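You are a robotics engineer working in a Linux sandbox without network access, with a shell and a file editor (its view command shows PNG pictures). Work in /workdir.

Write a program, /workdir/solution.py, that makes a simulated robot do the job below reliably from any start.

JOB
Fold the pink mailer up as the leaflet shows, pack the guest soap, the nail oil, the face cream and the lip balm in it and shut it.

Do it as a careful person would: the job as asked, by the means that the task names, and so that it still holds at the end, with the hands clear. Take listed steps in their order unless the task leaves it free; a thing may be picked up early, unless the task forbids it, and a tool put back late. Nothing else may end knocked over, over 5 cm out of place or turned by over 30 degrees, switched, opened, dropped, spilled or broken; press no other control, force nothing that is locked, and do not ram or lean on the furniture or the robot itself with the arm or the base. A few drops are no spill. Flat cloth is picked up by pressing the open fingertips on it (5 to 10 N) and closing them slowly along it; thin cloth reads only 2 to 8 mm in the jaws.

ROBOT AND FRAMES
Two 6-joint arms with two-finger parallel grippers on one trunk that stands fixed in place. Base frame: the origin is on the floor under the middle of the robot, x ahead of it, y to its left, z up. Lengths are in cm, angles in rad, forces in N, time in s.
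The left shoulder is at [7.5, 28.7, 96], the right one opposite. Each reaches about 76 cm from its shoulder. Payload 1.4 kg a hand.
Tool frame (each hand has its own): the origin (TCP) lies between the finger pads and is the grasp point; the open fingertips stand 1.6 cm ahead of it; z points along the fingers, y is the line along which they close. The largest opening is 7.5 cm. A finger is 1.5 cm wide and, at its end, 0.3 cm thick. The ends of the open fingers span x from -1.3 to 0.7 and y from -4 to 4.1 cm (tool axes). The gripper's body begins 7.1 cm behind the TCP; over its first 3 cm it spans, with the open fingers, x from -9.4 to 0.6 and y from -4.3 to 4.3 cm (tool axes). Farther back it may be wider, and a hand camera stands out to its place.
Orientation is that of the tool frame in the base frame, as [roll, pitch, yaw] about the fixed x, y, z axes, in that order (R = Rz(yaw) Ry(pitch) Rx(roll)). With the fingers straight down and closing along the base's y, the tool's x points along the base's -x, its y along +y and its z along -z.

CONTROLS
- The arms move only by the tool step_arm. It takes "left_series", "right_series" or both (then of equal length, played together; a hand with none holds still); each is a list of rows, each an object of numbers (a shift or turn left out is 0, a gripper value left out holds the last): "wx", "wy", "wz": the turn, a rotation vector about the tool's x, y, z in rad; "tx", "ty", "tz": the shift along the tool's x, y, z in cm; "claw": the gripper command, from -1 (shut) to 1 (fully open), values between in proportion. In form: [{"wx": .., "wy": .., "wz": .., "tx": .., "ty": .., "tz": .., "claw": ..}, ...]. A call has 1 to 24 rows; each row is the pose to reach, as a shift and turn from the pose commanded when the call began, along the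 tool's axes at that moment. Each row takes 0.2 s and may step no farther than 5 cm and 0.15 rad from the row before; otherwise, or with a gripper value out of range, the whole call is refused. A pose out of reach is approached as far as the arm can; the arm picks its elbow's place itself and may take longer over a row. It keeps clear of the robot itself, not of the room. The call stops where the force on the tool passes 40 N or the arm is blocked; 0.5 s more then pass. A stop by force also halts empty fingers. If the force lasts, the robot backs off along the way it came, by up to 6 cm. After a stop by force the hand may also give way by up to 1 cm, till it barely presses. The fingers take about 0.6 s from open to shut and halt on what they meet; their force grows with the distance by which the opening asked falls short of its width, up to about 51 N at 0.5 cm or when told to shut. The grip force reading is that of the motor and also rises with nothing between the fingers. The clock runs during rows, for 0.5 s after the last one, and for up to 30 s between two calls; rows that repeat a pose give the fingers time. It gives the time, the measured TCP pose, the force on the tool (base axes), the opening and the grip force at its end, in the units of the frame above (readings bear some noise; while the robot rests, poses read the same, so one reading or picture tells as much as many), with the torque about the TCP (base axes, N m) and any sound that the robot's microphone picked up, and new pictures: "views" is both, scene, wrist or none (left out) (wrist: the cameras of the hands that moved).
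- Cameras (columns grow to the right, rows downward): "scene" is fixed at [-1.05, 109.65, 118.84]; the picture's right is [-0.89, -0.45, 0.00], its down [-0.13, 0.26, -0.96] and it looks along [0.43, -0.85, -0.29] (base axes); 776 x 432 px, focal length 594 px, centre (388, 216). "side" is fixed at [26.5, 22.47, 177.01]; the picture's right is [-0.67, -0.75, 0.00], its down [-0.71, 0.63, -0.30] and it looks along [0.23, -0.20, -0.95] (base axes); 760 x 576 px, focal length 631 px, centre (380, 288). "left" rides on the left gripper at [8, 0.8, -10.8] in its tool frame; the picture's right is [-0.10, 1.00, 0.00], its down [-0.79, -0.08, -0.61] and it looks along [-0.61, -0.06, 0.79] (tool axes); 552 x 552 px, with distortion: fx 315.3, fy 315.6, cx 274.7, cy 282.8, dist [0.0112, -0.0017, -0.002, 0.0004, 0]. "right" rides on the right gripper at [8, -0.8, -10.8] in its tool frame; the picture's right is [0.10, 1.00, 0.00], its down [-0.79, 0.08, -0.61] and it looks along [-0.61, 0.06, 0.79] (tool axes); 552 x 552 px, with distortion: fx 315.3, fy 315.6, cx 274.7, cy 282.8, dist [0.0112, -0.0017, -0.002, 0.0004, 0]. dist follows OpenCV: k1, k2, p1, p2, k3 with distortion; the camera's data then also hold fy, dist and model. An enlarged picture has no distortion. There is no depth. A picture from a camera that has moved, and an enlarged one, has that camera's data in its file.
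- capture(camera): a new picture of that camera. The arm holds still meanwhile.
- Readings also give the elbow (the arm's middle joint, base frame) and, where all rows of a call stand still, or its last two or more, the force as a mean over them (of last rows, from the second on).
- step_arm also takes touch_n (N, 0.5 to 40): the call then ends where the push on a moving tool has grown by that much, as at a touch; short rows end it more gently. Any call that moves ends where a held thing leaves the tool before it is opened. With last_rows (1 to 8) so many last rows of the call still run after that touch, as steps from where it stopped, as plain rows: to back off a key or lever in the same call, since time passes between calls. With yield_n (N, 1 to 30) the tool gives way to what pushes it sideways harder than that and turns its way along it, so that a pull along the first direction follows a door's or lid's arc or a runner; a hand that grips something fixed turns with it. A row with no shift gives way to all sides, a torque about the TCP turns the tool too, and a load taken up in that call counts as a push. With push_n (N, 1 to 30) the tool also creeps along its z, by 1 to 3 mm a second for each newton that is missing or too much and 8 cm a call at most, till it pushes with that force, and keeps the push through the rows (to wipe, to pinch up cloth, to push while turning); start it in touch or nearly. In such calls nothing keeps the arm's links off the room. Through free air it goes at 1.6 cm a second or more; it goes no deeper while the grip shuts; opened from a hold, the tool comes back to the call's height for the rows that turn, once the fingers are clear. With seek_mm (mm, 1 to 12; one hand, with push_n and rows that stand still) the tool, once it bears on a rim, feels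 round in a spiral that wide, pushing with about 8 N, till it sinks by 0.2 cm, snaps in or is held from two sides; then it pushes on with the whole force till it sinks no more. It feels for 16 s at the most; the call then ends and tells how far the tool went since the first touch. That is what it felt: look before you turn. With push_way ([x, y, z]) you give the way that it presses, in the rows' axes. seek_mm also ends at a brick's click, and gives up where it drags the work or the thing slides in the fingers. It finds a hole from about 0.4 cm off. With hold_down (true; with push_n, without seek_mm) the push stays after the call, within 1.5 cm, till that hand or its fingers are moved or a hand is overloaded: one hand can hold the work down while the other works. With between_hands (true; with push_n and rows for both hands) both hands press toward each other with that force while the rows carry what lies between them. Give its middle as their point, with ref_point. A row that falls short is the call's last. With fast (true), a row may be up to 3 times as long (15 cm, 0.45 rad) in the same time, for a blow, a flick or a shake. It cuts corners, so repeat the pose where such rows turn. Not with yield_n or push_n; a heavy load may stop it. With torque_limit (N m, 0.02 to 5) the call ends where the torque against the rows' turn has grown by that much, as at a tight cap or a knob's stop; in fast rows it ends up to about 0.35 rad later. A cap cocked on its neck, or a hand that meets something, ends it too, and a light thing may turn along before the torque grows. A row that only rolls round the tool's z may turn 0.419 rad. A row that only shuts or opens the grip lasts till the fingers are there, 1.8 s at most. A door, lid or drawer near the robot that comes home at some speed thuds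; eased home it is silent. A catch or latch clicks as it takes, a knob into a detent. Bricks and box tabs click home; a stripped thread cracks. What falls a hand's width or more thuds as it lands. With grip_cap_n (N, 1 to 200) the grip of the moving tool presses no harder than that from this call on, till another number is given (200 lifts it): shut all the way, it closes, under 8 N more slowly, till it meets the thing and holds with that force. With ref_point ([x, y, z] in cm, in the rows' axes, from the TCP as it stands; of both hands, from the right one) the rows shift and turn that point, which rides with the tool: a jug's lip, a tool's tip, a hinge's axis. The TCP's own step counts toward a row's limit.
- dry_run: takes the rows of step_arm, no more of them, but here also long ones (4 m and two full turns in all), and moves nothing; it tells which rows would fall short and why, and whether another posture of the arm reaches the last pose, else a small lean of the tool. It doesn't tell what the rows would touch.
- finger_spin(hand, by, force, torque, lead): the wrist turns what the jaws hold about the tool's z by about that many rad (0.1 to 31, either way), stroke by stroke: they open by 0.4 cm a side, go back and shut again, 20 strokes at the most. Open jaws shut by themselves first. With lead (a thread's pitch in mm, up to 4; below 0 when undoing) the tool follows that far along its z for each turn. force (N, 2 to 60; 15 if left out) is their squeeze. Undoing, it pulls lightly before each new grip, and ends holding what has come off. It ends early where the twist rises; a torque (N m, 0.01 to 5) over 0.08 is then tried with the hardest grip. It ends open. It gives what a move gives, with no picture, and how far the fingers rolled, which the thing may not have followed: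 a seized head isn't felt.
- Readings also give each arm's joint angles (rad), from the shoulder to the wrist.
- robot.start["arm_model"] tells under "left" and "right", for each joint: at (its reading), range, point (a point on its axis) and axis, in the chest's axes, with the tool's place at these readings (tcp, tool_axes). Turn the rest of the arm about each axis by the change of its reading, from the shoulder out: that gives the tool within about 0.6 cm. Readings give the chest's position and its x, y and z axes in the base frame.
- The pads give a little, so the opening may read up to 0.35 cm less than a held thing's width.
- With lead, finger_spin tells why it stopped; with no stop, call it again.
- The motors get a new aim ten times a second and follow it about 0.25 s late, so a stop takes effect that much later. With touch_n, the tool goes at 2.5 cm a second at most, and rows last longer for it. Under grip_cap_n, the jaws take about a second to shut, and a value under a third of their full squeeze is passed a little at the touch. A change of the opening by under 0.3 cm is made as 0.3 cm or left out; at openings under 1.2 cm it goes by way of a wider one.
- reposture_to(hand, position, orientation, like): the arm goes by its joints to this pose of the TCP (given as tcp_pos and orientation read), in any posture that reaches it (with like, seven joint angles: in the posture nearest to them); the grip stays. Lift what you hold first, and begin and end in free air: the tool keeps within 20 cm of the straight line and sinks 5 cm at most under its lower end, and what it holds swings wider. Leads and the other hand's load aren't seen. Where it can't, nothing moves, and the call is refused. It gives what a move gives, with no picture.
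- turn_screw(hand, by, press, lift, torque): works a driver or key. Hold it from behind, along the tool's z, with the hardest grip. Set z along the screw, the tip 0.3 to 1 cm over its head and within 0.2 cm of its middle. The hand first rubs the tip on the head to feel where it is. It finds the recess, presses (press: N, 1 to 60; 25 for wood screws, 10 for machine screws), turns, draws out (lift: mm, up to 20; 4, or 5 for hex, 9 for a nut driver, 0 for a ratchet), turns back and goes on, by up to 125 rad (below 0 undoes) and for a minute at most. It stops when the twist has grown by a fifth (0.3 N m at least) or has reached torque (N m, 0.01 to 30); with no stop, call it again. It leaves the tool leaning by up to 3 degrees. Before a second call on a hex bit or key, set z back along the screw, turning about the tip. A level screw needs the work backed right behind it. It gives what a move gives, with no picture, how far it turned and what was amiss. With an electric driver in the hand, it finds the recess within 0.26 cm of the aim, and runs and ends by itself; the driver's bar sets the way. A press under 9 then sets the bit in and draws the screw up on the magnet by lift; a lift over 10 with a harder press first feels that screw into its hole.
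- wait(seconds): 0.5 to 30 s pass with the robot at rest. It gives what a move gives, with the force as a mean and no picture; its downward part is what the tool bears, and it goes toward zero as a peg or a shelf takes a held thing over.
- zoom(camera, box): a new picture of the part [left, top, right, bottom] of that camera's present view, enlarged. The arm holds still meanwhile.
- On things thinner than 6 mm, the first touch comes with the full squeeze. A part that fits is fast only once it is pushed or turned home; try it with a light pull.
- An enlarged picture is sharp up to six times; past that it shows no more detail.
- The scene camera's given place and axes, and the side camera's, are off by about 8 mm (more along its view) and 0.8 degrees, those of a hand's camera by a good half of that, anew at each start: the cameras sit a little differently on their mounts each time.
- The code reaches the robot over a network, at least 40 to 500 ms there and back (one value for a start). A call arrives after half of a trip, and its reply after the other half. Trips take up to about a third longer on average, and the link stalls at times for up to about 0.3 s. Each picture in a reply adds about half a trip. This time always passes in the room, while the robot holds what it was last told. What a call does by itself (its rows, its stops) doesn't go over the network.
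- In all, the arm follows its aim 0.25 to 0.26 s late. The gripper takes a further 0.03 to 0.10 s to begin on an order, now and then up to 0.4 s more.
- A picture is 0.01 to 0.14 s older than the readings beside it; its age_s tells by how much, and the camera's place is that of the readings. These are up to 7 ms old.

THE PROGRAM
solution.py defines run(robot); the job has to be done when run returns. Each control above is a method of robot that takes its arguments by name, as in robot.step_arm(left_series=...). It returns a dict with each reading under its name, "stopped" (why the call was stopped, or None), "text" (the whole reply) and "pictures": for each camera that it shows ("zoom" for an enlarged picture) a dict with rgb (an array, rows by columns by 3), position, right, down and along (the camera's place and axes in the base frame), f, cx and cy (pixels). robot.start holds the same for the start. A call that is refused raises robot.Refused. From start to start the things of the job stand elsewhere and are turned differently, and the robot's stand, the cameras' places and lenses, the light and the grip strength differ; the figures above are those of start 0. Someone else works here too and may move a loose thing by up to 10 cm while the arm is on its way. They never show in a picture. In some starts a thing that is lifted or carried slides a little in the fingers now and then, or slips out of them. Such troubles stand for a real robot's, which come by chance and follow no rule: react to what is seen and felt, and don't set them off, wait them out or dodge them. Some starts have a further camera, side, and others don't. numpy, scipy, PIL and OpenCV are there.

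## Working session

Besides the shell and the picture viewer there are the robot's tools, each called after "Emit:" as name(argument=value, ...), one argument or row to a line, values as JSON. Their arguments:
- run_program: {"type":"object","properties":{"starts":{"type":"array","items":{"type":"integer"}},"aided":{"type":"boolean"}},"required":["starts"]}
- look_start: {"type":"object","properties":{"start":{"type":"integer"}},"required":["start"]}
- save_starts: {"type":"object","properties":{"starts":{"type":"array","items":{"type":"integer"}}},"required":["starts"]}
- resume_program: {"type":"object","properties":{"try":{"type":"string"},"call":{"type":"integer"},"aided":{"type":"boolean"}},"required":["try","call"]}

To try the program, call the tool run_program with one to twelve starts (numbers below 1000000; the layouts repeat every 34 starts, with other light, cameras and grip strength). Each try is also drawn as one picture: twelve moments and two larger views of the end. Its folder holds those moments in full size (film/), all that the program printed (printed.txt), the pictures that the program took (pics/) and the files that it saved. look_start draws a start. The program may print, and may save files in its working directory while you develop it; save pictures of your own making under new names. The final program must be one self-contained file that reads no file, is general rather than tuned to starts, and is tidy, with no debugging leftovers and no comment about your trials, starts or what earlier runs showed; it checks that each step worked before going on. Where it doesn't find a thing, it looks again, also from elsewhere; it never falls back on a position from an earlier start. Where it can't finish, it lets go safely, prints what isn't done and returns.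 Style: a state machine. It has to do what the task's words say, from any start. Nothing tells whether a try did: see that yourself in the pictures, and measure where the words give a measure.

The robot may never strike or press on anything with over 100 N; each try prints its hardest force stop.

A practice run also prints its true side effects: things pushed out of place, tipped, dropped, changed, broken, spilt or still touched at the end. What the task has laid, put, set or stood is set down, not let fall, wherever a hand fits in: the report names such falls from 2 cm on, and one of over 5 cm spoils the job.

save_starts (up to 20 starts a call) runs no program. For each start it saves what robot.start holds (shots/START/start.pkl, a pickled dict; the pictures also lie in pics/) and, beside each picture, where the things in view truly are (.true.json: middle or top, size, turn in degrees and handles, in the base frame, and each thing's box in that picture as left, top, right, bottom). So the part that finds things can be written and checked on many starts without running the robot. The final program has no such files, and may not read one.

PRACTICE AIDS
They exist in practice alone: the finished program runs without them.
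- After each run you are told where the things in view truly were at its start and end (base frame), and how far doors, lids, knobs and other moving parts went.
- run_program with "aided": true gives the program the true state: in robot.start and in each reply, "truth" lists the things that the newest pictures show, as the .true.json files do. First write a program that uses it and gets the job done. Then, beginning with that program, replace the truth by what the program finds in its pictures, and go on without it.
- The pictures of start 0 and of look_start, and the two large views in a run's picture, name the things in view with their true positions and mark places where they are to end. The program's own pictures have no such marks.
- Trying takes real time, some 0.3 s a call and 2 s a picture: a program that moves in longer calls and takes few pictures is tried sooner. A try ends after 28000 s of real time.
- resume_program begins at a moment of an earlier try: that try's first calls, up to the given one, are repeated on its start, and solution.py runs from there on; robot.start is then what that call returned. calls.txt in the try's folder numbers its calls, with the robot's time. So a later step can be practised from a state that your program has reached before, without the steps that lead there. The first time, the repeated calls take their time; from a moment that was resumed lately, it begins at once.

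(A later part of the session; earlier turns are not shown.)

```bash
cd /workdir && cat src/g_plan.py src/h_bench.py
```

```text
# ---------------------------------------------------------------- planning

HOLD_TWIST = 13.0  # N cm that a hold bears for each cm between its fingers


def sliding(forces):
    """What is left of pushes on the card after the friction that they cause themselves."""
    level = forces * [1, 1, 0]
    return unit(level) * np.maximum(np.linalg.norm(level, axis=-1) + 0.4 * np.minimum(forces[..., 2], 0), 0)[..., None]


def worth(margins):
    """Rates margins that are scaled so that 1 is plenty; any that is used up rules a choice out."""
    margins = np.nan_to_num(np.array(np.broadcast_arrays(*margins)), nan=-1.0)
    return np.where(margins.min(0) > 0, -(np.maximum(1 - margins, 0)**2).sum(0), -np.inf)


@dataclasses.dataclass
class Plan:
    """A hand and a way for a stroke, and the stroke and way with which the other hand holds the card."""
    score: float
    place: np.ndarray
    hand: str
    way: int
    hold: tuple


class Planner:
    """Chooses among the ways of one stroke, wherever the mailer lies."""

    def __init__(self, rig, stroke):
        self.rig, self.stroke, self.held = rig, stroke, stroke.keys[0].held
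        merits = worth([stroke.gaps / 1.2]) - stroke.costs
        self.ways = np.argsort(-merits)[:min(np.isfinite(merits).sum(), 3000)]
        self.merits = merits[self.ways]
        self.poses, self.openings, self.forces = (
            np.stack([getattr(key, part)[self.ways] for key in stroke.keys], 1) for part in ('pose', 'opening', 'force'))

    def hold(self):
        return self.stroke.holding()

    def room_gaps(self, balls):
        """Gaps to the room and the robot; the fingers may touch the bare table."""
        gaps = self.rig.room.gaps(balls)
        touching = (gaps >= balls[..., 2] - BALL_RADII - TABLE - 0.01) & (gaps > -0.1) & (BEHIND_TIP < 6)
        return np.minimum(np.where(touching, 9.0, gaps).min(-1), body_gap(balls))

    def wrist_gaps(self, balls, place, keys):
        """Gaps between the card and the wrist or forearm, which are given for each of these keys."""
        behind = (BEHIND_TIP >= 20) & (BEHIND_TIP <= 30)
        balls = apply(self.stroke.mailer.pose @ inv(on_table(place)), balls[..., behind, :])
        return np.min([(key.shape.distance(balls[:, k]) - BALL_RADII[behind]).min(1) for k, key in enumerate(keys)], 0) + 0.5

    def _workers(self, hand, place, most):
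        """The best ways for a hand on its own: their scores, numbers and balls."""
        model, count = self.rig.arms[hand].model, len(self.stroke.keys)
        rows = np.arange(len(self.ways))
        for key in (0, -1, count // 3, 2 * count // 3):
            rows = rows[ease(model.joints(on_table(place) @ self.poses[rows, key])) > 0.04]
        rows = rows[:20 * most]
        q = model.joints(on_table(place) @ self.poses[rows])
        told = q + yielding(hand, q, self.forces[rows] @ on_table(place)[:3, :3].T)
        room = np.minimum(ease(q), joint_room(told) + 0.03).min(1)
        good = (room > 0.04) & (np.abs(np.diff(q, axis=1)).max((1, 2)) < 1.5)
        rows, room = rows[good], room[good]
        balls, told = (arm_balls(model, angles[good], self.openings[rows]) for angles in (q, told))
        gaps = np.min([self.room_gaps(balls).min(1), body_gap(told).min(1), self.wrist_gaps(balls, place, self.stroke.keys)], 0)
        scores = worth([room / 0.2, gaps / 1.5]) + self.merits[rows]
        held = [key.held for key in self.stroke.keys]
        return [(scores[k], rows[k], np.r_[balls[k, held], told[k, held]]) for k in np.argsort(-scores)[:most] if np.isfinite(scores[k])]

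    def _holders(self, hand, place, most):
        """Holds that a hand can take on its own: their scores, ways and balls."""
        model, first, last = self.rig.arms[hand].model, self.hold.keys[0], self.hold.keys[self.hold.pause]
        ways = np.flatnonzero(self.hold.gaps > 0.3)[:3000]
        above, poses = on_table(place) @ first.pose[ways], on_table(place) @ last.pose[ways]
        room = np.minimum(*(ease(model.joints(ends), 0.6) for ends in (above, shift(z=-3) @ poses)))
        rows = np.flatnonzero((room > 0.02) & (self.rig.room.depth[grid_cells(poses[:, :3, 3])] > 1 + last.opening[ways] / 2))
        rows = rows[np.argsort(-np.minimum(room[rows], 0.2), kind='stable')[:most]]
        ways, q = ways[rows], model.joints(poses[rows])
        told, openings = q + yielding(hand, q, last.force[ways]), last.opening[ways]
        balls, room = arm_balls(model, q, openings), np.fmin(room[rows], joint_room(told))
        keys = self.stroke.keys[::2]
        gaps = np.minimum(self.hold.gaps[ways], self.wrist_gaps(np.repeat(balls[:, None], len(keys), 1), place, keys))
        margins = [room / 0.2, self.room_gaps(balls) / 1.5, gaps / 2.0, (body_gap(arm_balls(model, told, openings)) - 0.5) / 2.5]
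        return worth(margins) - self.hold.costs[ways], ways, balls

    def plan(self, place, effort=12):
        """The best plan with the mailer at a place, or None."""
        best = None
        for hand in SIDE:
            workers = self._workers(hand, place, effort)
            if workers and self.held:
                hold_scores, holds, hold_balls = self._holders(OTHER[hand], place, 25 * effort)
                poses, openings = (getattr(self.hold.keys[self.hold.pause], part)[holds] for part in ('pose', 'opening'))
                if not np.isfinite(hold_scores).any():
                    continue
            for score, row, balls in workers:
                hold = None
                if best is not None and score < best.score:
                    break
                if self.held:
                    levers = self.poses[row, :, :3, 3] - poses[:, None, :3, 3]
                    strain = np.abs(np.cross(levers, sliding(self.forces[row]))[..., 2]).max(1) / (HOLD_TWIST * np.maximum(openings, 2))
                    scores = hold_scores + 0.6 * worth([1 - strain])
                    scores[gap_between(hold_balls, balls[len(balls) // 2]) < 1.5] = -np.inf
                    free = np.isfinite(scores)
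                    scores[free] += worth([(gap_between(hold_balls[free], balls) - 1.5) / 3])
                    score, hold = score + scores.max(), (self.hold, holds[scores.argmax()])
                if np.isfinite(score) and (best is None or score > best.score):
                    best = Plan(score, place, hand, self.ways[row], hold)
        return best

    def beside(self, hand):
        """The best way for a hand while the other one stays where it is, or None."""
        other = self.rig.arms[OTHER[hand]].balls()
        score, row = max(((score + worth([(gap_between(other, balls) - 1.5) / 3]), row)
                          for score, row, balls in self._workers(hand, self.stroke.mailer.place, 60)), default=(-np.inf, 0))
        return self.ways[row] if np.isfinite(score) else None

    def other_places(self, wanted=8):
        """Plans with the mailer moved to where there is room for it, the best first."""
        mailer, random, room = self.stroke.mailer, self.rig.random, self.rig.room
        places = random.uniform([24, -4, -130 * DEG], [54, 36, 150 * DEG], (5000, 3))
        places = places[room.conflicts(mailer, places, 3, 1.0) == 0]
        costs = (np.abs(places[:, 2] - mailer.place[2]) / 5 + np.abs(places[:, 2] - 20 * DEG) / 8
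                 + np.linalg.norm(places[:, :2] - mailer.place[:2], axis=1) / 150
                 + np.linalg.norm(places[:, :2] - [34, 4], axis=1) / 80)
        plans = []
        for k in np.argsort(costs + random.uniform(0, 0.3, len(costs)))[:500]:
            plan = self.plan(places[k], 4)
            if plan is not None:
                plans.append((plan.score - costs[k], plan))
                if sum(plan.score > -0.6 for _, plan in plans) + len(plans) / 5 > wanted:
                    break
        return [plan for _, plan in sorted(plans, key=lambda entry: -entry[0])]


# ---------------------------------------------------------------- working on the mailer

PARKED = {'left': np.array([-0.7, -0.25, 1.7, 1.3, np.pi / 2, 0]), 'right': np.array([-0.2, -0.25, 1.7, 1.3, np.pi / 2, 0])}


class Bench:
    """Carries out strokes on the mailer and keeps track of it."""

    def __init__(self, rig):
        self.rig = rig
        self.mailer = None
        self.holder, self.held, self.leaving = None, None, None

    def rows(self, hand, poses, openings, forces):
        q = self.rig.arms[hand].model.joints(poses)
        q = q + yielding(hand, q, forces)
        return np.c_[q, np.broadcast_to(openings, len(q))]

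    def follow(self, hand, poses, openings, forces=np.zeros((1, 3))):
        """Moves a hand along poses at which it pushes with these forces; a hand that holds the card braces against them."""
        paths = {hand: self.rows(hand, poses, openings, forces)}
        if self.holder == OTHER[hand] and np.abs(forces).max() > 0:
            pose, opening, force = (part[-1:] for part in self.held)
            paths[self.holder] = self.rows(self.holder, pose, opening, force - 0.7 * sliding(forces))
        self.rig.play(paths)

    def park(self, hand):
        if self.holder == hand:
            self.let_go()
        if np.abs(self.rig.arms[hand].aim - PARKED[hand]).max() > 0.01:
            self.rig.travel(hand, PARKED[hand], mailer=self.mailer)

    def approach(self, hand, poses, openings, park=True):
        """Brings a hand to the first of these poses, with the other hand out of the way of them all."""
        arm, other = self.rig.arms[hand], self.rig.arms[OTHER[hand]]
        q = arm.model.joints(poses)
        if park and self.holder is None and gap_between(arm_balls(arm.model, q, openings), other.balls()).min() < 6:
            self.park(other.hand)
        self.rig.travel(hand, q[0], np.ravel(openings)[0], self.mailer)

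    def reach(self, stroke, hand, way):
        self.approach(hand, self.mailer.pose @ np.array([key.pose[way] for key in stroke.keys]),
                      np.array([key.opening[way] for key in stroke.keys]))

    def placed(self, legs):
        """The poses, openings and forces of legs of a stroke, in the robot's frame."""
        poses, openings, forces = map(np.concatenate, zip(*legs))
        return self.mailer.pose @ poses, openings, forces @ self.mailer.pose[:3, :3].T

    def let_go(self):
        hand, self.holder = self.holder, None
        if hand is not None:
            self.follow(hand, *self.leaving)

    def back_off(self, hand):
        """Takes a hand out of the mailer, along its fingers, from wherever a move has ended."""
        arm = self.rig.arms[hand]
        opening = min(arm.jaws + 2, WIDE) if arm.jaws < 1.5 else arm.jaws
        rows = self.rows(hand, arm.pose @ shift(z=-np.r_[0, 0, 0, 0:8]), opening, 0 * EZ)
        rows = rows[np.logical_and.accumulate(joint_room(rows[:, :6]) > 0)]
        if len(rows):
            with contextlib.suppress(Trouble):
                self.rig.play({hand: rows})

    def make(self, stroke, plan):
        self.let_go()
        if plan.hold is not None:
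            self.work(plan.hold[0], OTHER[plan.hand], plan.hold[1])
        else:
            self.park(OTHER[plan.hand])
        self.work(stroke, plan.hand, plan.way)

    def work(self, stroke, hand, way):
        self.reach(stroke, hand, way)
        try:
            self.play(stroke, hand, way)
        except Trouble:
            self.back_off(hand)
            self.let_go()
            raise

    def assist(self, design, *details):
        """Makes a stroke, if it can, while the holding hand stays where it is."""
        stroke, hand = design(self.mailer, self.rig.random, *details), OTHER[self.holder]
        way = Planner(self.rig, stroke).beside(hand)
        if way is not None:
            self.work(stroke, hand, way)

    def play(self, stroke, hand, way):
        """Goes through a stroke's keys, up to its pause; at steered ones, the hand is led on by as much as it lags."""
        legs, lead, last_lead = [], np.zeros(3), np.zeros(3)
        last = stroke.pause or len(stroke.keys) - 1
        for k, key in enumerate(stroke.keys[1:last + 1], 1):
            legs.append(stroke.leg(way, k))
            held = stroke.keys[min(k + 1, last)].held
            if k == last or held != key.held or key.dwell or key.steered:
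                poses, openings, forces = self.placed(legs)
                lead = lead * key.steered
                leads = np.linspace(last_lead, lead, len(legs[0][0]) + 1)[np.minimum(np.arange(len(poses)) + 1, len(legs[0][0]))]
                self.follow(hand, shift(*leads.T) @ poses, openings, forces)
                self.mailer, legs, last_lead = key.shape.changed(place=self.mailer.place, lying=key.shape.lying), [], lead
            if key.dwell or key.steered:
                lag = self.lag(hand, poses[-1], forces[-1])
                lead = capped(lead + 0.7 * lag * key.steered, 2.0)
                if key.dwell > 3 and lag @ unit(forces[-1]) > 0.2:
                    last_lead = lead = last_lead + min(lag @ unit(forces[-1]), 1.2) * unit(forces[-1])
                    self.follow(hand, shift(*lead) @ poses[-1:], openings[-1:], forces[-1:])
                if key.dwell >= 1:
                    self.rig.wait(key.dwell - 0.5)
            if held != key.held:
                self.park(OTHER[hand])
        if stroke.pause:
            if self.holder is not None:
                self.park(self.holder)
            self.holder, self.held = hand, (shift(*last_lead) @ poses, openings, forces)
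            self.leaving = self.placed([stroke.leg(way, k) for k in range(last + 1, len(stroke.keys))])

    def lag(self, hand, pose, force):
        """How far a hand is short of a pose; it must have met the card about there."""
        lag = tip_of(pose) - tip_of(self.rig.arms[hand].loaded_pose(force))
        if np.linalg.norm(lag) > 2.5 or lag @ unit(force) < -1.6:
            raise Trouble(f'the {hand} hand has lost the card')
        return lag

    def slide_paths(self, goal):
        """Series of places over which the mailer gets to a goal without meeting anything."""
        room, start = self.rig.room, self.mailer.place
        allowed = room.conflicts(self.mailer, start)
        for attempt in range(200):
            stops = start + np.r_[0, np.sort(self.rig.random.random(2)), 1][:, None] * (goal - start)
            stops[1:3] += self.rig.random.normal([-5, 3, 0], [4, 6, 0.1], (2, 3)) * min(attempt / 30, 1)
            size = np.linalg.norm(np.diff(stops, axis=0) * [1, 1, 20], axis=1)
            path = subdivided(stops, np.ceil(size / 1.5))
            if (room.conflicts(self.mailer, path) <= (allowed + 2) * (np.arange(len(path)) < 3)).all():
                yield path

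    def slides(self, goals):
        """Paths to the goals, best first, and then paths that go only part of the way."""
        for share, goal in itertools.product((1.0, 0.55, 0.3), goals[:6]):
            for path in itertools.islice(self.slide_paths(goal), 3):
                yield np.r_[[self.mailer.place], path[:int(np.ceil(share * len(path)))]]

    def carry(self, goals):
        """Takes the mailer by its front wall toward one of the goals."""
        self.let_go()
        stroke = taking_front(self.mailer, self.rig.random).leave()
        planner = Planner(self.rig, stroke)
        for path in self.slides(goals):
            places, clear, grips = shift(z=0.3) @ on_table(path), planner.poses[:, :1], planner.poses[:, 2:3]
            poses = np.concatenate([places[0] @ clear, places[::3] @ grips, places[-1] @ clear], 1)
            choices = []
            for hand, arm in self.rig.arms.items():
                q = arm.model.joints(poses)
                balls = arm_balls(arm.model, q, 3.5)
                card = self.mailer.distance(apply(self.mailer.pose @ inv(places[::3]), balls[:, 1:-1])) - BALL_RADII
                gaps = np.minimum(planner.room_gaps(balls).min(1), card[..., BEHIND_TIP >= 20].min((1, 2)))
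                scores = worth([ease(q).min(1) / 0.2, gaps / 1.5, 1.5 - np.abs(np.diff(q, axis=1)).max((1, 2))]) + planner.merits
                choices.append((scores.max(), hand, scores.argmax()))
            score, hand, row = max(choices)
            if np.isfinite(score):
                way, leaving, stroke.keys = planner.ways[row], stroke.keys[2:], stroke.keys[:3]
                self.park(OTHER[hand])
                self.approach(hand, poses[row], 3.5)
                self.play(stroke, hand, way)
                self.follow(hand, places @ grips[row], 0.0)
                self.mailer, stroke.keys = self.mailer.changed(place=path[-1]), leaving
                self.play(stroke, hand, way)
                return True
        return False

    def _draggers(self, hand, path, count=300):
        """Ways for shut fingertips to ride on the flat blank along a path: their scores, points, poses and balls."""
        rig, model = self.rig, self.rig.arms[hand].model
        points = rig.random.permutation(FACE_POINT[cdist(FACE_POINT, RIM_POINT[RIM_CUT]).min(1) > 2])[:count] + CARD * EZ
        points = points[self.mailer.distance(apply(self.mailer.pose, points)) < 0.3]
        tips = np.swapaxes(apply(on_table(path), points), 0, 1)
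        bearing = np.arctan2(tips[..., 1] - 30 * SIDE[hand], tips[..., 0] - 6) / DEG
        pitch = rig.random.uniform(-25, 5, (len(points), 1)) - np.clip(np.hypot(tips[..., 1] - 30 * SIDE[hand], tips[..., 0] - 6).max(1, keepdims=True) - 44, 0, 8)
        poses = hand_pose(tips.reshape(-1, 3), bearing.ravel(), 0, np.broadcast_to(pitch, bearing.shape).ravel()).reshape(*bearing.shape, 4, 4)
        q = model.joints(poses)
        balls = arm_balls(model, q, 0.0)
        card = self.mailer.distance(apply(self.mailer.pose @ inv(on_table(path)), balls)) - BALL_RADII
        room = np.minimum(np.where(BEHIND_TIP < 6, 9, np.minimum(card, rig.room.gaps(balls))).min(-1), body_gap(balls)).min(1)
        scores = worth([ease(q, 0.7).min(1) / 0.2, room / 1.5, (rig.room.depth[grid_cells(tips)].min(1) - 1.5) / 2])
        return [part[np.isfinite(scores)][:60] for part in (scores, points, poses, balls)]

    def drag(self, goals):
        """Both hands press lightly on the flat blank and slide it toward one of the goals."""
        self.let_go()
        for path in self.slides(goals):
            left, right = (self._draggers(hand, path) for hand in SIDE)
            scores = left[0][:, None] + right[0] + worth([(cdist(left[1], right[1]) - 12) / 12])
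            for i, j in np.transpose(np.unravel_index(np.argsort(-scores, None), scores.shape))[:300]:
                if np.isfinite(scores[i, j]) and all(gap_between(a, b) > 3 for a, b in zip(left[3][i], right[3][j])):
                    self._slide({'left': left[2][i], 'right': right[2][j]})
                    self.mailer = self.mailer.changed(place=path[-1])
                    return True
        return False

    def _slide(self, tracks):
        paths = {}
        for hand, track in tracks.items():
            self.approach(hand, shift(z=3) @ track[:1], 0.0, park=hand == 'left')
            pull = 3.3 * unit(np.gradient(track[:, :3, 3], axis=0)) - 5 * EZ
            landing = shift(z=[2, 1.2, 0.6, 0.2, 0, 0, 0])
            pressing = np.outer([0, 0, 0, 0, 0, 2.5, 5], -EZ)
            q = self.rig.arms[hand].model.joints(np.r_[landing @ track[0], track, landing[::-1] @ track[-1], [shift(z=3.5) @ track[-1]]])
            paths[hand] = np.c_[q + yielding(hand, q, np.r_[pressing, pull, pressing[::-1], [0 * EZ]]), np.zeros(len(q))]
        self.rig.play(paths)

    def perform(self, design, *details):
        """Makes a stroke, after moving the mailer if the hands cannot work well where it is."""
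        for least in (-0.9, -1.2, -1.6, -np.inf, -np.inf):
            stroke = design(self.mailer, self.rig.random, *details)
            planner = Planner(self.rig, stroke)
            plan = planner.plan(self.mailer.place)
            if plan is None or plan.score < least:
                goals = [other.place for other in planner.other_places() if plan is None or other.score > plan.score + 0.4]
                if goals and (self.mailer['front'] > 45 and self.carry(goals) or self.drag(goals)):
                    self.look()
                    continue
            if plan is not None:
                return self.make(stroke, plan)
        raise Trouble('the hands cannot get at the mailer')
```

```bash
cd /workdir && cat src/f_strokes.py
```

```text
# ---------------------------------------------------------------- strokes

CURLED = 60  # degrees at the top and inner creases from which on a side flap is taken by its outer wall


def hand_pose(at, heading=0, lean=0, pitch=0, twist=0, outer=0):
    """The tool poses that put the fingertips at a point; angles are in degrees.

    The heading (from v) tells which way is outward. The hand leans that way, pitches in the plane of its
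    fingers and twists about its own axis. The point lies `outer` cm outward of the middle between the tips.
    """
    corner = 0.6 * np.abs(np.sin(pitch * DEG))
    return (shift(*np.transpose(at)) @ turn(EZ, heading * DEG) @ turn(EX, -lean * DEG) @ shift(0, -outer, corner)
            @ turn(EY, pitch * DEG) @ shift(z=TIP) @ turn(EZ, twist * DEG) @ DOWN)


def spot(u, v, z):
    return np.column_stack(np.broadcast_arrays(u, v, z))


def steps(first, last, most):
    """Evenly spaced values after the first, up to the last."""
    return np.linspace(first, last, int(np.ceil(abs(last - first) / most)) + 1)[1:]


def heading_of(direction):
    return np.arctan2(-direction[0], direction[1]) / DEG


def rest_angle(angle, dwell=0.0):
    """Where a crease springs back to after it was held at an angle for so long."""
    return (0.66 - 0.12 * np.exp(-dwell / 7)) * (angle - 12)


def effort(rest, angle):
    """The share of its full moment with which a crease that rests at one angle resists being held at another."""
    return np.clip((angle - rest) / (12 + 0.6 * rest), -1, 1)


def side_parts(side):
    return [name for name in NAMES if side in name and 'wing' not in name]


def card_gaps(mailer, poses, openings, touched=(), behind=0.0):
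    """How far hands stay from the card, but for fingertips on the touched panels; gaps near the tips count for more."""
    back, radii = BEHIND_TIP[:len(HAND_BALLS)], HAND_BALLS[:, 3]
    balls = hand_balls(mailer.pose @ poses, openings)
    distance = np.minimum(mailer.distance(balls, [name for name in NAMES if name not in touched]),
                          np.where(back > behind, mailer.distance(balls, touched), np.inf))
    return ((distance - radii) * np.clip(7 / back, 1, 3)).min(-1)


@dataclasses.dataclass
class Key:
    """A moment of a stroke: the mailer's shape, and pose, opening and push for each of the stroke's ways."""
    shape: Mailer
    pose: np.ndarray = None
    opening: np.ndarray = 0.0
    force: np.ndarray = 0.0
    touched: tuple = ()
    behind: float = 4.5
    pace: float = 1.0
    dwell: float = 0.0
    held: bool = True
    steered: bool = False


class Stroke:
    """Many ways for a hand to make one stroke on the mailer, while the other hand may hold it down."""

    def __init__(self, mailer, random, count, **first):
        self.mailer, self.random, self.count = mailer, random, count
        self.holding = lambda: holding_down(self, (-11, -21), (22, 21))
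        self.latest, self.keys, self.pause = Key(mailer, **first), [], None
        self.gaps, self.costs = np.full(count, 9.0), np.zeros(count)

    def between(self, low, high):
        return self.random.uniform(low, high, self.count)

    def either(self, *values):
        return self.random.choice(values, self.count)

    def add(self, **changes):
        key = self.latest = dataclasses.replace(self.latest, **{'dwell': 0.0, **changes})
        key.opening, key.force = np.broadcast_to(key.opening, self.count), np.broadcast_to(key.force, (self.count, 3))
        self.keys.append(key)
        if changes.keys() & {'shape', 'pose', 'opening'}:
            self.keep_clear(key.shape)

    def hold_during(self, work, force):
        """The hand presses down, and pauses while the other one works."""
        self.add(force=self.latest.force * [1, 1, 0] - force * EZ, pace=1.3)
        self.pause = len(self.keys) - 1
        for key in work[::-2]:
            if key.held:
                self.keep_clear(key.shape)

    def keep_clear(self, shape):
        key, clear = self.latest, self.gaps > 0
        gaps = card_gaps(shape, key.pose[clear], key.opening[clear], key.touched, key.behind)
        self.gaps[clear] = np.minimum(self.gaps[clear], gaps)

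    def leg(self, way, k):
        """The poses, openings and forces of the rows that lead to key k."""
        last, key = self.keys[k - 1:k + 1]
        begin, end = last.pose[way] @ shift(z=TIP), key.pose[way] @ shift(z=TIP)
        move = as_six(inv(begin) @ end)
        size = max(np.linalg.norm(move[:3]), np.linalg.norm(move[3:]) / 0.1, abs(key.opening[way] - last.opening[way]) / 1.2,
                   np.linalg.norm(key.force[way] - last.force[way]) / 2.5, 0.01)
        count = [np.ceil(size / key.pace)]
        return (np.array([begin @ nudge(six) @ shift(z=-TIP) for six in subdivided([0 * move, move], count)]),
                subdivided([last.opening[way], key.opening[way]], count), subdivided([last.force[way], key.force[way]], count))


def holding_down(work, low, high):
    """Both fingertips press on card between two corners that stays flat while the other hand works."""
    flat = np.flatnonzero(np.all([key.shape.frames()[:, 2, 2] > np.cos(8 * DEG) for key in work.keys if key.held], 0))
    ways = work.random.uniform([*low, -180, -56, 2], [*high, 180, 30, 7], (80000, 5))
    for x, y in itertools.product((-1, 1), (-1j, 1j)):
        corner = ways[:, :2] @ [1, 1j] + (x + y * (ways[:, 4] / 2 + 0.7)) * np.exp(1j * ways[:, 2] * DEG)
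        ways = ways[np.isin(panel_at(np.c_[corner.real, corner.imag]), flat)]
    u, v, heading, pitch, opening = ways[:10000].T
    stroke = Stroke(work.mailer, work.random, len(u), touched=np.array(NAMES)[flat], behind=6, opening=opening, pace=0.7)
    stroke.costs += np.maximum(np.maximum(np.abs(u) - HALF_DEPTH, np.abs(v) - HALF_WIDTH), 0) / 80
    for height in (3, 0):
        stroke.add(pose=hand_pose(spot(u, v, CARD + height), heading, 0, pitch))
    stroke.hold_during(work.keys, 19)
    stroke.add(force=0.0)
    stroke.add(pose=stroke.keys[0].pose)
    return stroke


class Hook(Stroke):
    """The pad of the outer finger catches the edge of a panel and takes it along as a level crease folds."""

    def aim(self, crease, panel, edge, leans, pitches=(-50, 50), lying='base'):
        self.crease, self.panel, self.edge, self.lying = crease, panel, edge, lying
        self.away = np.cross(EZ, CREASE_AXIS[NAMES.index(panel)])
        self.lean, self.pitch, self.twist = self.between(*leans), self.between(*pitches), self.either(0, 180)
        self.costs += np.abs(self.pitch) / pitches[1] / 3

    def move(self, angle, depth, push=0.0, squeeze=None, down=0.0, gap=0.0, raised=0.0, **changes):
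        """The edge lies so deep on the pad, which pushes across the card, squeezes along it and presses down."""
        shape = self.mailer.changed({self.crease: angle}, lying=self.lying)
        opening = np.interp(angle, [15, 50], [WIDE, 2.5])
        frame = shape.frame(self.panel)
        along, normal = frame[:3, :3] @ self.away, frame[:3, 2]
        rise = np.arctan2(along[2], along @ self.away)
        slope = np.maximum((90 - self.lean) * DEG, rise)[:, None]
        tip = (apply(frame, self.edge) - depth * (np.cos(slope) * self.away + np.sin(slope) * EZ)
               - CARD / 2 * normal + gap * self.away + raised * EZ)
        lever = ((self.edge - CREASE_AT[NAMES.index(self.crease)]) @ self.away)[:, None] - depth * (slope == rise)
        push = push * CREASE_MOMENT[self.crease] / lever
        if squeeze is None:
            squeeze = push * np.tan(np.maximum(slope - rise + np.interp(angle, [60, 90, 125, 150], [-15, 15, 25, 15]) * DEG, 0))
        self.add(shape=shape, pose=hand_pose(tip, heading_of(self.away), self.lean, self.pitch, self.twist, opening / 2),
                 opening=opening, force=push * normal - squeeze * along - down * EZ, **changes)

    def fold(self, angle, depth, dwell):
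        """Folds the crease to an angle, and goes back with it till it is at rest."""
        start = self.mailer[self.crease]
        rest = max(rest_angle(angle, dwell), start)
        self.move(start, depth, gap=depth, raised=depth + 2)
        self.move(start, depth, gap=depth)
        for now in np.r_[start, steps(start, angle, 17)]:
            self.move(now, depth, effort(start, now), pace=0.9, dwell=dwell * (now == angle), steered=now > start)
        for now in steps(angle, rest, 25):
            self.move(now, depth, effort(rest, now), pace=1.0, steered=False)
        self.move(rest, depth, gap=2.0)
        self.move(rest, depth, gap=2.5, raised=depth + 2.5, pace=1.5)
        return self


def front_edge(stroke):
    return spot(-11.43, stroke.between(2.8, 7.3) * stroke.either(-1, 1), 0)


def turning_page(mailer, random):
    """With the lid held down, the front is lifted like a page, which breaks the back crease.

    The fingers then take the front wall and set it down upright, which breaks its crease too.
    """
    stroke = Hook(mailer, random, 1200, touched=('front', 'base'))
    stroke.aim('back', 'front', front_edge(stroke), (6, 12), (-35, 35), 'back')
    stroke.holding = lambda: holding_down(stroke, (8, -12), (14, 12))

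    def grip(back, front, opening=0.0, outer=0.0, lying='back', **changes):
        shape = mailer.changed({'back': back, 'front': front}, lying=lying)
        pose = hand_pose(stroke.edge + 2.8 * EX, heading_of(-EX), 90, stroke.pitch, stroke.twist, outer)
        stroke.add(shape=shape, pose=shape.frame('front') @ pose, opening=opening, **changes)

    start = max(mailer['back'], 9)
    if mailer['back'] < 7:
        stroke.move(0, 0, gap=0.35, raised=2.5)
        stroke.move(0, 0, gap=0.35, pace=0.7)
        stroke.move(0, 0, gap=0.35, down=2.5)
        stroke.move(0, 0, squeeze=2.5, down=2.5, pace=0.4)
        stroke.move(0, 0, squeeze=7, down=5.5, pace=0.8, dwell=0.1)
        stroke.move(0, 0, squeeze=7, pace=1.5)
        stroke.move(12, 0, 1, squeeze=7)
        stroke.move(32, 0, 1, squeeze=6.5, dwell=0.1)
        stroke.move(12, 0, squeeze=1)
        stroke.move(12, 0, gap=1.2)
    else:
        stroke.move(start, 2, gap=1.5, raised=4.5)
    stroke.move(start, 2, gap=1.2, pace=0.8)
    stroke.move(start, 2, squeeze=1.5)
    for now in steps(start, 62, 15):
        stroke.move(now, 2, effort(start, now), dwell=0.1 * (now == 62))
    grip(78, 0, 2.5, 1.1, behind=6, force=[2, 0, 0])
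    grip(78, 0, dwell=5)
    grip(58, 30, force=0.0)
    grip(35, 55)
    grip(0, 90, held=False)
    grip(35, 110, lying='base', dwell=6)
    grip(35, 80, lying='base')
    stroke.add(shape=mailer.changed({'back': 35, 'front': 60}), opening=4.5)
    stroke.add(pose=stroke.latest.pose @ shift(z=-5))
    return stroke


def raising_front(mailer, random, angle, dwell):
    stroke = Hook(mailer, random, 600, touched=('front',))
    stroke.aim('front', 'front', front_edge(stroke), (45 - min(mailer['front'], 60), 30))
    return stroke.fold(angle, 1.2, dwell)


def raising_back(mailer, random, angle, dwell):
    """The back wall is folded by way of a wing of the lid, whose creases are still stiff; one wing is kept flat."""
    stroke = Hook(mailer, random, 3000, touched=('left wing', 'right wing'))
    share = stroke.between(0.45, 0.7)
    sides = [s for side, s in SIDE.items() if mailer[f'{side} wing'] > mailer[f'{OTHER[side]} wing'] - 7 or mailer.rolled(side)]
    edge = spot(21.65 - 1.72 * share, stroke.either(*sides) * (8.2 + 4.87 * share), 0)
    stroke.aim('back', 'lid', edge, (25 - min(mailer['back'], 60), 45))
    return stroke.fold(angle, 2.4, dwell)


class Pinch(Stroke):
    """The fingers take a panel by its faces and move with it."""

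    def take(self, panel, at, away, pitches, depth, opening=3.5):
        self.panel, self.away, self.depth = panel, away, depth
        self.pitch = self.between(*pitches)
        self.grip = hand_pose(at - depth * away, heading_of(away), 90, self.pitch, self.either(0, 180))
        self.move(self.mailer, depth + 2.5, opening=opening, touched=(panel,), behind=depth + 3)
        self.move(self.mailer)
        self.add(opening=0.0, dwell=0.4)

    def move(self, shape, drawn=0.0, **changes):
        self.add(shape=shape, pose=shape.frame(self.panel) @ shift(*drawn * self.away) @ self.grip, **changes)

    def leave(self):
        self.add(opening=self.keys[0].opening, force=0.0, dwell=0.2, pace=1.0)
        self.move(self.latest.shape, self.depth + 2.5)
        return self


def taking_front(mailer, random, count=100):
    stroke = Pinch(mailer, random, count, held=False)
    stroke.take('front', spot(-11.43, stroke.between(-7, 7), 0), -EX, (-50, 50), 2.8)
    stroke.costs += np.abs(stroke.pitch) / 150
    return stroke


def tilting(mailer, random, side, angle):
    """The mailer is tilted onto a side flap, which the table so bends up."""
    stroke, name = taking_front(mailer, random, 500), f'{side} outer'
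    rest = rest_angle(angle, 5)
    for now in np.r_[steps(0, angle, 15), steps(angle, 0, 15)]:
        stroke.move(mailer.changed({name: now}, lying=name), dwell=5 * (now == angle))
    stroke.latest.shape = mailer.changed({name: rest})
    return stroke.leave()


def folding_ear(mailer, random, name, angle, dwell):
    return pushing(mailer, random, name, 4.2, (6.8, 7.7) if 'back' in name else (-7.7, -6.8), angle, dwell)


def pushing(mailer, random, name, radius, along, angle, dwell, steered=False):
    """The tip of the shut fingers pushes a panel to an angle and lets it spring back."""
    stroke = Stroke(mailer, random, 30000, touched=(name,), behind=1.5)
    along, start = stroke.between(*along), mailer[name]
    way = np.sign(angle - start)
    rest = max(rest_angle(angle, dwell), start) if way > 0 else start
    first = np.array([stroke.between(-80, 80), stroke.between(-80, 80), stroke.between(-180, 180)])
    change = random.normal(0, abs(angle - start) / 4, first.shape)
    stroke.costs += np.linalg.norm(change, axis=0) / 400

    def move(now, push=0.0, gap=0.0, drawn=0.0, **changes):
        lean, pitch, twist = first + change * (now - start) / (angle - start)
        pose = turn(EX, -lean * DEG) @ turn(EY, pitch * DEG) @ turn(EZ, twist * DEG)
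        middle = mailer.by_crease(name, along, radius, now, -CARD / 2)
        normal = (mailer.by_crease(name, along, radius, now, way - CARD / 2) - middle)[0]
        offset = gap + CARD / 2 + np.abs(normal @ pose[:, :3, :3]) @ [0.6, 0.3, 0]
        stroke.add(shape=mailer.changed({name: now}), **changes,
                   force=-normal * abs(push) * CREASE_MOMENT[name] / radius,
                   pose=shift(*(middle + np.outer(offset, normal)).T) @ pose @ shift(z=TIP + drawn) @ DOWN)

    move(start, gap=1.2, drawn=5)
    move(start, gap=1.2)
    for now in np.r_[start, steps(start, angle, 20)]:
        move(now, effort(start, now), pace=0.6, dwell=dwell * (now == angle), steered=steered and now != start)
    for now in steps(angle, rest, 25):
        move(now, effort(rest, now), pace=0.7, steered=False)
    move(rest, gap=1.2)
    move(rest, gap=1.2, drawn=5, pace=1.2)
    return stroke


def drawing_up(stroke, side, force):
    """The fingers take an ear of the back wall and draw that wall upright."""
    shape, s, ear = stroke.latest.shape, SIDE[side], f'{side} back ear'
    upright = shape.changed({'back': 92, ear: 90})
    grip = hand_pose((1.8, 9 * s, 2.6), heading_of(s * EY), 0, -s * stroke.between(30, 55), stroke.either(0, 180))
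    first = shape.frame(ear) @ inv(upright.frame(ear)) @ grip
    stroke.add(pose=shift(z=3.5) @ first, opening=3.0, touched=side_parts(side), behind=7.5)
    stroke.add(pose=first)
    stroke.add(opening=0.0, pace=0.6)
    stroke.add(shape=upright, pose=grip, force=-force * np.array([0.5, 0, 0.86]), dwell=1)
    return stroke


def releasing(stroke, height):
    stroke.add(force=0.0)
    stroke.add(opening=3.5, pace=1.0)
    stroke.add(pose=shift(z=height) @ stroke.latest.pose, pace=1.4)
    return stroke


def righting(mailer, random, side):
    return releasing(drawing_up(Stroke(mailer, random, 300), side, 9), 5.5)


def holding_front(work):
    """The fingers hold the front wall upright and press it on the table."""
    stroke = taking_front(work.mailer, work.random, 1500)
    stroke.move(work.mailer.changed({'front': 92}), force=-3 * EZ)
    stroke.hold_during(work.keys, 15)
    stroke.add(force=0.0)
    return stroke.leave()


class Roll(Stroke):
    """A hand works on a side flap. Points and forces are complex numbers: outward is real, upward imaginary."""

    def aim(self, side, pitches):
        self.sign, self.names = SIDE[side], [f'{side} {part}' for part in FLAP]
        self.start = np.array([self.mailer[name] for name in self.names])
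        self.u, self.pitch, self.twist = self.between(-1, 1.5), -self.sign * self.between(*pitches), self.either(0, 180)
        self.latest.shape = self.mailer.changed({'front': 90})
        self.holding = lambda: holding_front(self)

    def shaped(self, angles):
        return self.mailer.changed({'front': 90, 'back': max(self.mailer['back'], 85), **dict(zip(self.names, angles))})

    def point(self, angles, v):
        """The place of a point on the flap's outer face."""
        at = self.shaped(angles).frame(self.names[2 * (v > 15.5)]) @ [0, self.sign * v, -CARD / 2, 1]
        return complex(self.sign * at[1], at[2])

    def move(self, angles, tip, lean=0.0, opening=0.0, force=0j, finger=-1, **changes):
        """Puts the tip of the inner (-1) or the outer (1) finger at a point."""
        pose = hand_pose(spot(self.u, self.sign * tip.real, tip.imag), heading_of(self.sign * EY), lean, self.pitch, self.twist, finger * opening / 2)
        self.add(shape=self.shaped(angles), pose=pose, opening=opening, force=[0, self.sign * force.real, force.imag], **changes)

    def push(self, angles, force, opening, slant=0.0, offset=0j, **changes):
        """The inner finger pushes on the flap near its edge."""
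        rise = sum(angles)
        lean = slant * np.interp(rise, [100, 220], [1, 0])
        tip = self.point(angles, 21.37) + offset - np.exp(1j * np.maximum(90 - lean, rise) * DEG) * (1.3 + 1j * np.interp(rise, [150, 190], [0.3, 0]))
        self.move(angles, tip, lean, opening, 1j * force * np.exp(1j * rise * DEG), **changes)


def rolling_side(mailer, random, side):
    """A side flap is pushed up and over the ears, and the fingers close on the double wall and hold it."""
    stroke = Roll(mailer, random, 2000)
    stroke.aim(side, (5, 45))
    start, slant = stroke.start, stroke.between(15, 40)
    if sum(start[1:]) < CURLED:
        if not mailer.rolled(OTHER[side]):
            releasing(drawing_up(stroke, side, 4), 4.5)
        stroke.push(start, 0, 0, slant, -3 + 4j, touched=stroke.names, behind=4.5, pace=1.6)
        stroke.push(start, 0, 0, slant, 2.5 + 4j)
        stroke.push(start, 0, 0, slant, 2.0, pace=1.0)
        for now in np.r_[start[0], steps(start[0], 90, 15)]:
            stroke.push((now, *start[1:] + 5 * (now > start[0])), 0.8, np.interp(now, [45, 90], [0, 5]), slant, pace=0.8)
        for angles, force in (((91, 22, 8), 1.6), ((91, 45, 12), 1.8), ((90, 70, 16), 2.0), ((89, 88, 24), 2.0)):
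            if sum(angles) > 90 + sum(start[1:]):
                stroke.push(angles, force, 7.0, slant, pace=0.7, steered=True)
    else:
        stroke.move(start, stroke.point(start, 13.3) + 3 + 7j, slant, WIDE, finger=1, touched=side_parts(side), behind=5)
        for now, offset, force in ((start[0], 3, 0), (start[0], 1, 0), (75, 0.3, -1.2), (90, 0, -2.2)):
            stroke.move((now, *start[1:]), stroke.point((now, *start[1:]), 13.3) + offset, slant, WIDE, force, 1, pace=0.8)
        stroke.move((90, 50, 66), 5.0 + 4.9j, 15, 4.7, -2.5)
    for angles, force in (((90, 75, 52), -1.5 - 2j), ((90, 78, 66), -3 - 1.5j), ((90, 76, 85), -4), ((90, 72, 100), -4)):
        tip = stroke.point(angles, 20)
        stroke.move(angles, tip, 0, 9.5 - tip.real, force, touched=side_parts(side), steered=False, pace=0.5)
    stroke.move((90, 70, 110), 8.6 + 1.9j, 0, 0.78, dwell=1.5)
    stroke.hold_during([], 14)
    stroke.add(force=0.0)
    for opening, tip in ((1.6, 9.8 + 1.9j), (7.0, 9.9 + 1.9j), (7.0, 9.9 + 5j), (7.0, 12 + 10j)):
        stroke.move((90, 80, 100), tip, 0, opening, finger=1, pace=1.0)
    return stroke


def pressing_ridge(mailer, random, side):
    """The pad of the inner finger presses the top of a side down; the outer finger stands that side up if it has sprung open."""
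    stroke = Roll(mailer, random, 2000, touched=side_parts(side), behind=5, pace=0.8)
    stroke.aim(side, (-20, 45))
    start, lean = stroke.start, stroke.between(57, 67)
    stroke.costs += np.abs(lean - 63) / 30
    upright, tip = (90, *start[1:]), 8.9 + 6.4j - 1.4 * np.exp(1j * (90 - lean) * DEG)
    if mailer.rolled(side):
        for height in (3, 0.6):
            stroke.move(start, tip + height * 1j, lean, 5.2)
    else:
        for now, offset, force in ((start[0], 5 + 3j, 0), (start[0], 1.2, 0), (72, 0.2, -2), (90, 0, -4)):
            stroke.move((now, *start[1:]), stroke.point((now, *start[1:]), 12) + offset, lean, WIDE, force, 1)
        stroke.move(upright, tip, lean, 3.6, -4 - 1j)
        stroke.move(upright, tip, lean, 3.6, -4 - 12j, dwell=0.1)
    stroke.move((90, 90, min(start[2], 90)), tip - 0.4 - 0.5j, lean, 5.2, -3 - 21j, dwell=2.5, pace=0.3)
    stroke.move(upright, tip, lean, 5.2, pace=1.0)
    stroke.move(start, tip + 3 + 3j, lean, WIDE)
    stroke.move(start, tip + 8 + 7j, lean, WIDE, pace=1.4)
    return stroke



def folding_tuck(mailer, random, angle, dwell):
    """The fingers take the tuck and turn it, while they keep the lid upright."""
    stroke, start = Pinch(mailer, random, 3000), mailer['tuck']
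    stroke.holding = lambda: holding_front(stroke)
    rest = max(rest_angle(angle, dwell), start)
    stroke.take('tuck', spot(27.45, stroke.between(-6, 6), 0), EX, (-85, 85), 3.2, 4.5)
    for now in steps(start, angle, 20):
        stroke.move(mailer.changed({'tuck': now}), force=1.3 * effort(start, now) * EX, dwell=dwell * (now == angle))
    for now in steps(angle, rest, 25):
        stroke.move(mailer.changed({'tuck': now}), force=1.3 * effort(rest, now) * EX)
    return stroke.leave()


def folding_wing(mailer, random, side, angle, dwell):
    """A wing is pushed near the lid's crease, where that bears the push."""
    stroke = pushing(mailer, random, f'{side} wing', 3.9, (16.2, 17.0), angle, dwell, True)
    stroke.holding = lambda: holding_front(stroke)
    return stroke


def shutting(mailer, random):
    """The fingers straddle the tuck's crease and lead the tuck in behind the front wall; the rear one presses the lid home."""
    stroke = Stroke(mailer, random, 2000, held=False, touched=('lid', 'tuck'), behind=6, pace=0.6)
    v, pitch, twist = stroke.between(-3, 3), stroke.between(-50, 50), stroke.either(0, 180)
    start, slant = mailer['lid'], stroke.between(24, 32)
    stroke.costs += np.abs(pitch) / 150

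    def straddle(lid, tuck, spread=0.0, drawn=0.0, **changes):
        shape, lean = mailer.changed({'lid': lid, 'tuck': tuck}), lid - slant
        tip, normal = shape.by_crease('tuck', v, 2.9), shape.frame('lid')[:3, 2]
        opening = spread + (shape.by_crease('lid', v, 0) - tip) @ normal / (spot(np.cos(lean * DEG), 0, np.sin(lean * DEG)) @ normal)
        stroke.add(shape=shape, pose=shift(z=drawn) @ hand_pose(tip, heading_of(-EX), lean, pitch, twist, opening / 2), opening=opening, **changes)

    def press(lid, lean, opening, drawn=0.0, **changes):
        shape = mailer.changed({'lid': lid, 'tuck': 180 - lid})
        pose = hand_pose(shape.by_crease('lid', v, 8.3), heading_of(-EX), lean, pitch, twist, -opening / 2)
        stroke.add(shape=shape, pose=shift(z=drawn) @ pose, opening=opening, **changes)

    straddle(start, mailer['tuck'], 1.5, 3.5)
    straddle(start, mailer['tuck'], 1.5)
    straddle(start, 90, 1.2, force=-3 * EZ, dwell=0.1)
    straddle(start, 115, 0.8, force=[1, 0, -4], dwell=0.1)
    straddle(start, 117, force=-4.5 * EZ, dwell=0.1)
    for now in steps(start, 71, 18):
        straddle(now, 117, -0.3 * now / 71, force=-np.interp(now, [15, 45], [4.5, 2.2]) * EZ, dwell=0.1, pace=0.9)
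    press(78, 25, 4.2, force=-2.5 * EZ, dwell=0.1, pace=0.7)
    press(90, 0, 5.0, force=-4 * EZ, dwell=0.1)
    press(90, 0, 5.0, force=-12 * EZ, dwell=3)
    press(90, 0, 5.0, force=0.0, pace=1.0)
    press(90, 0, 5.0, 5)
    return stroke
```

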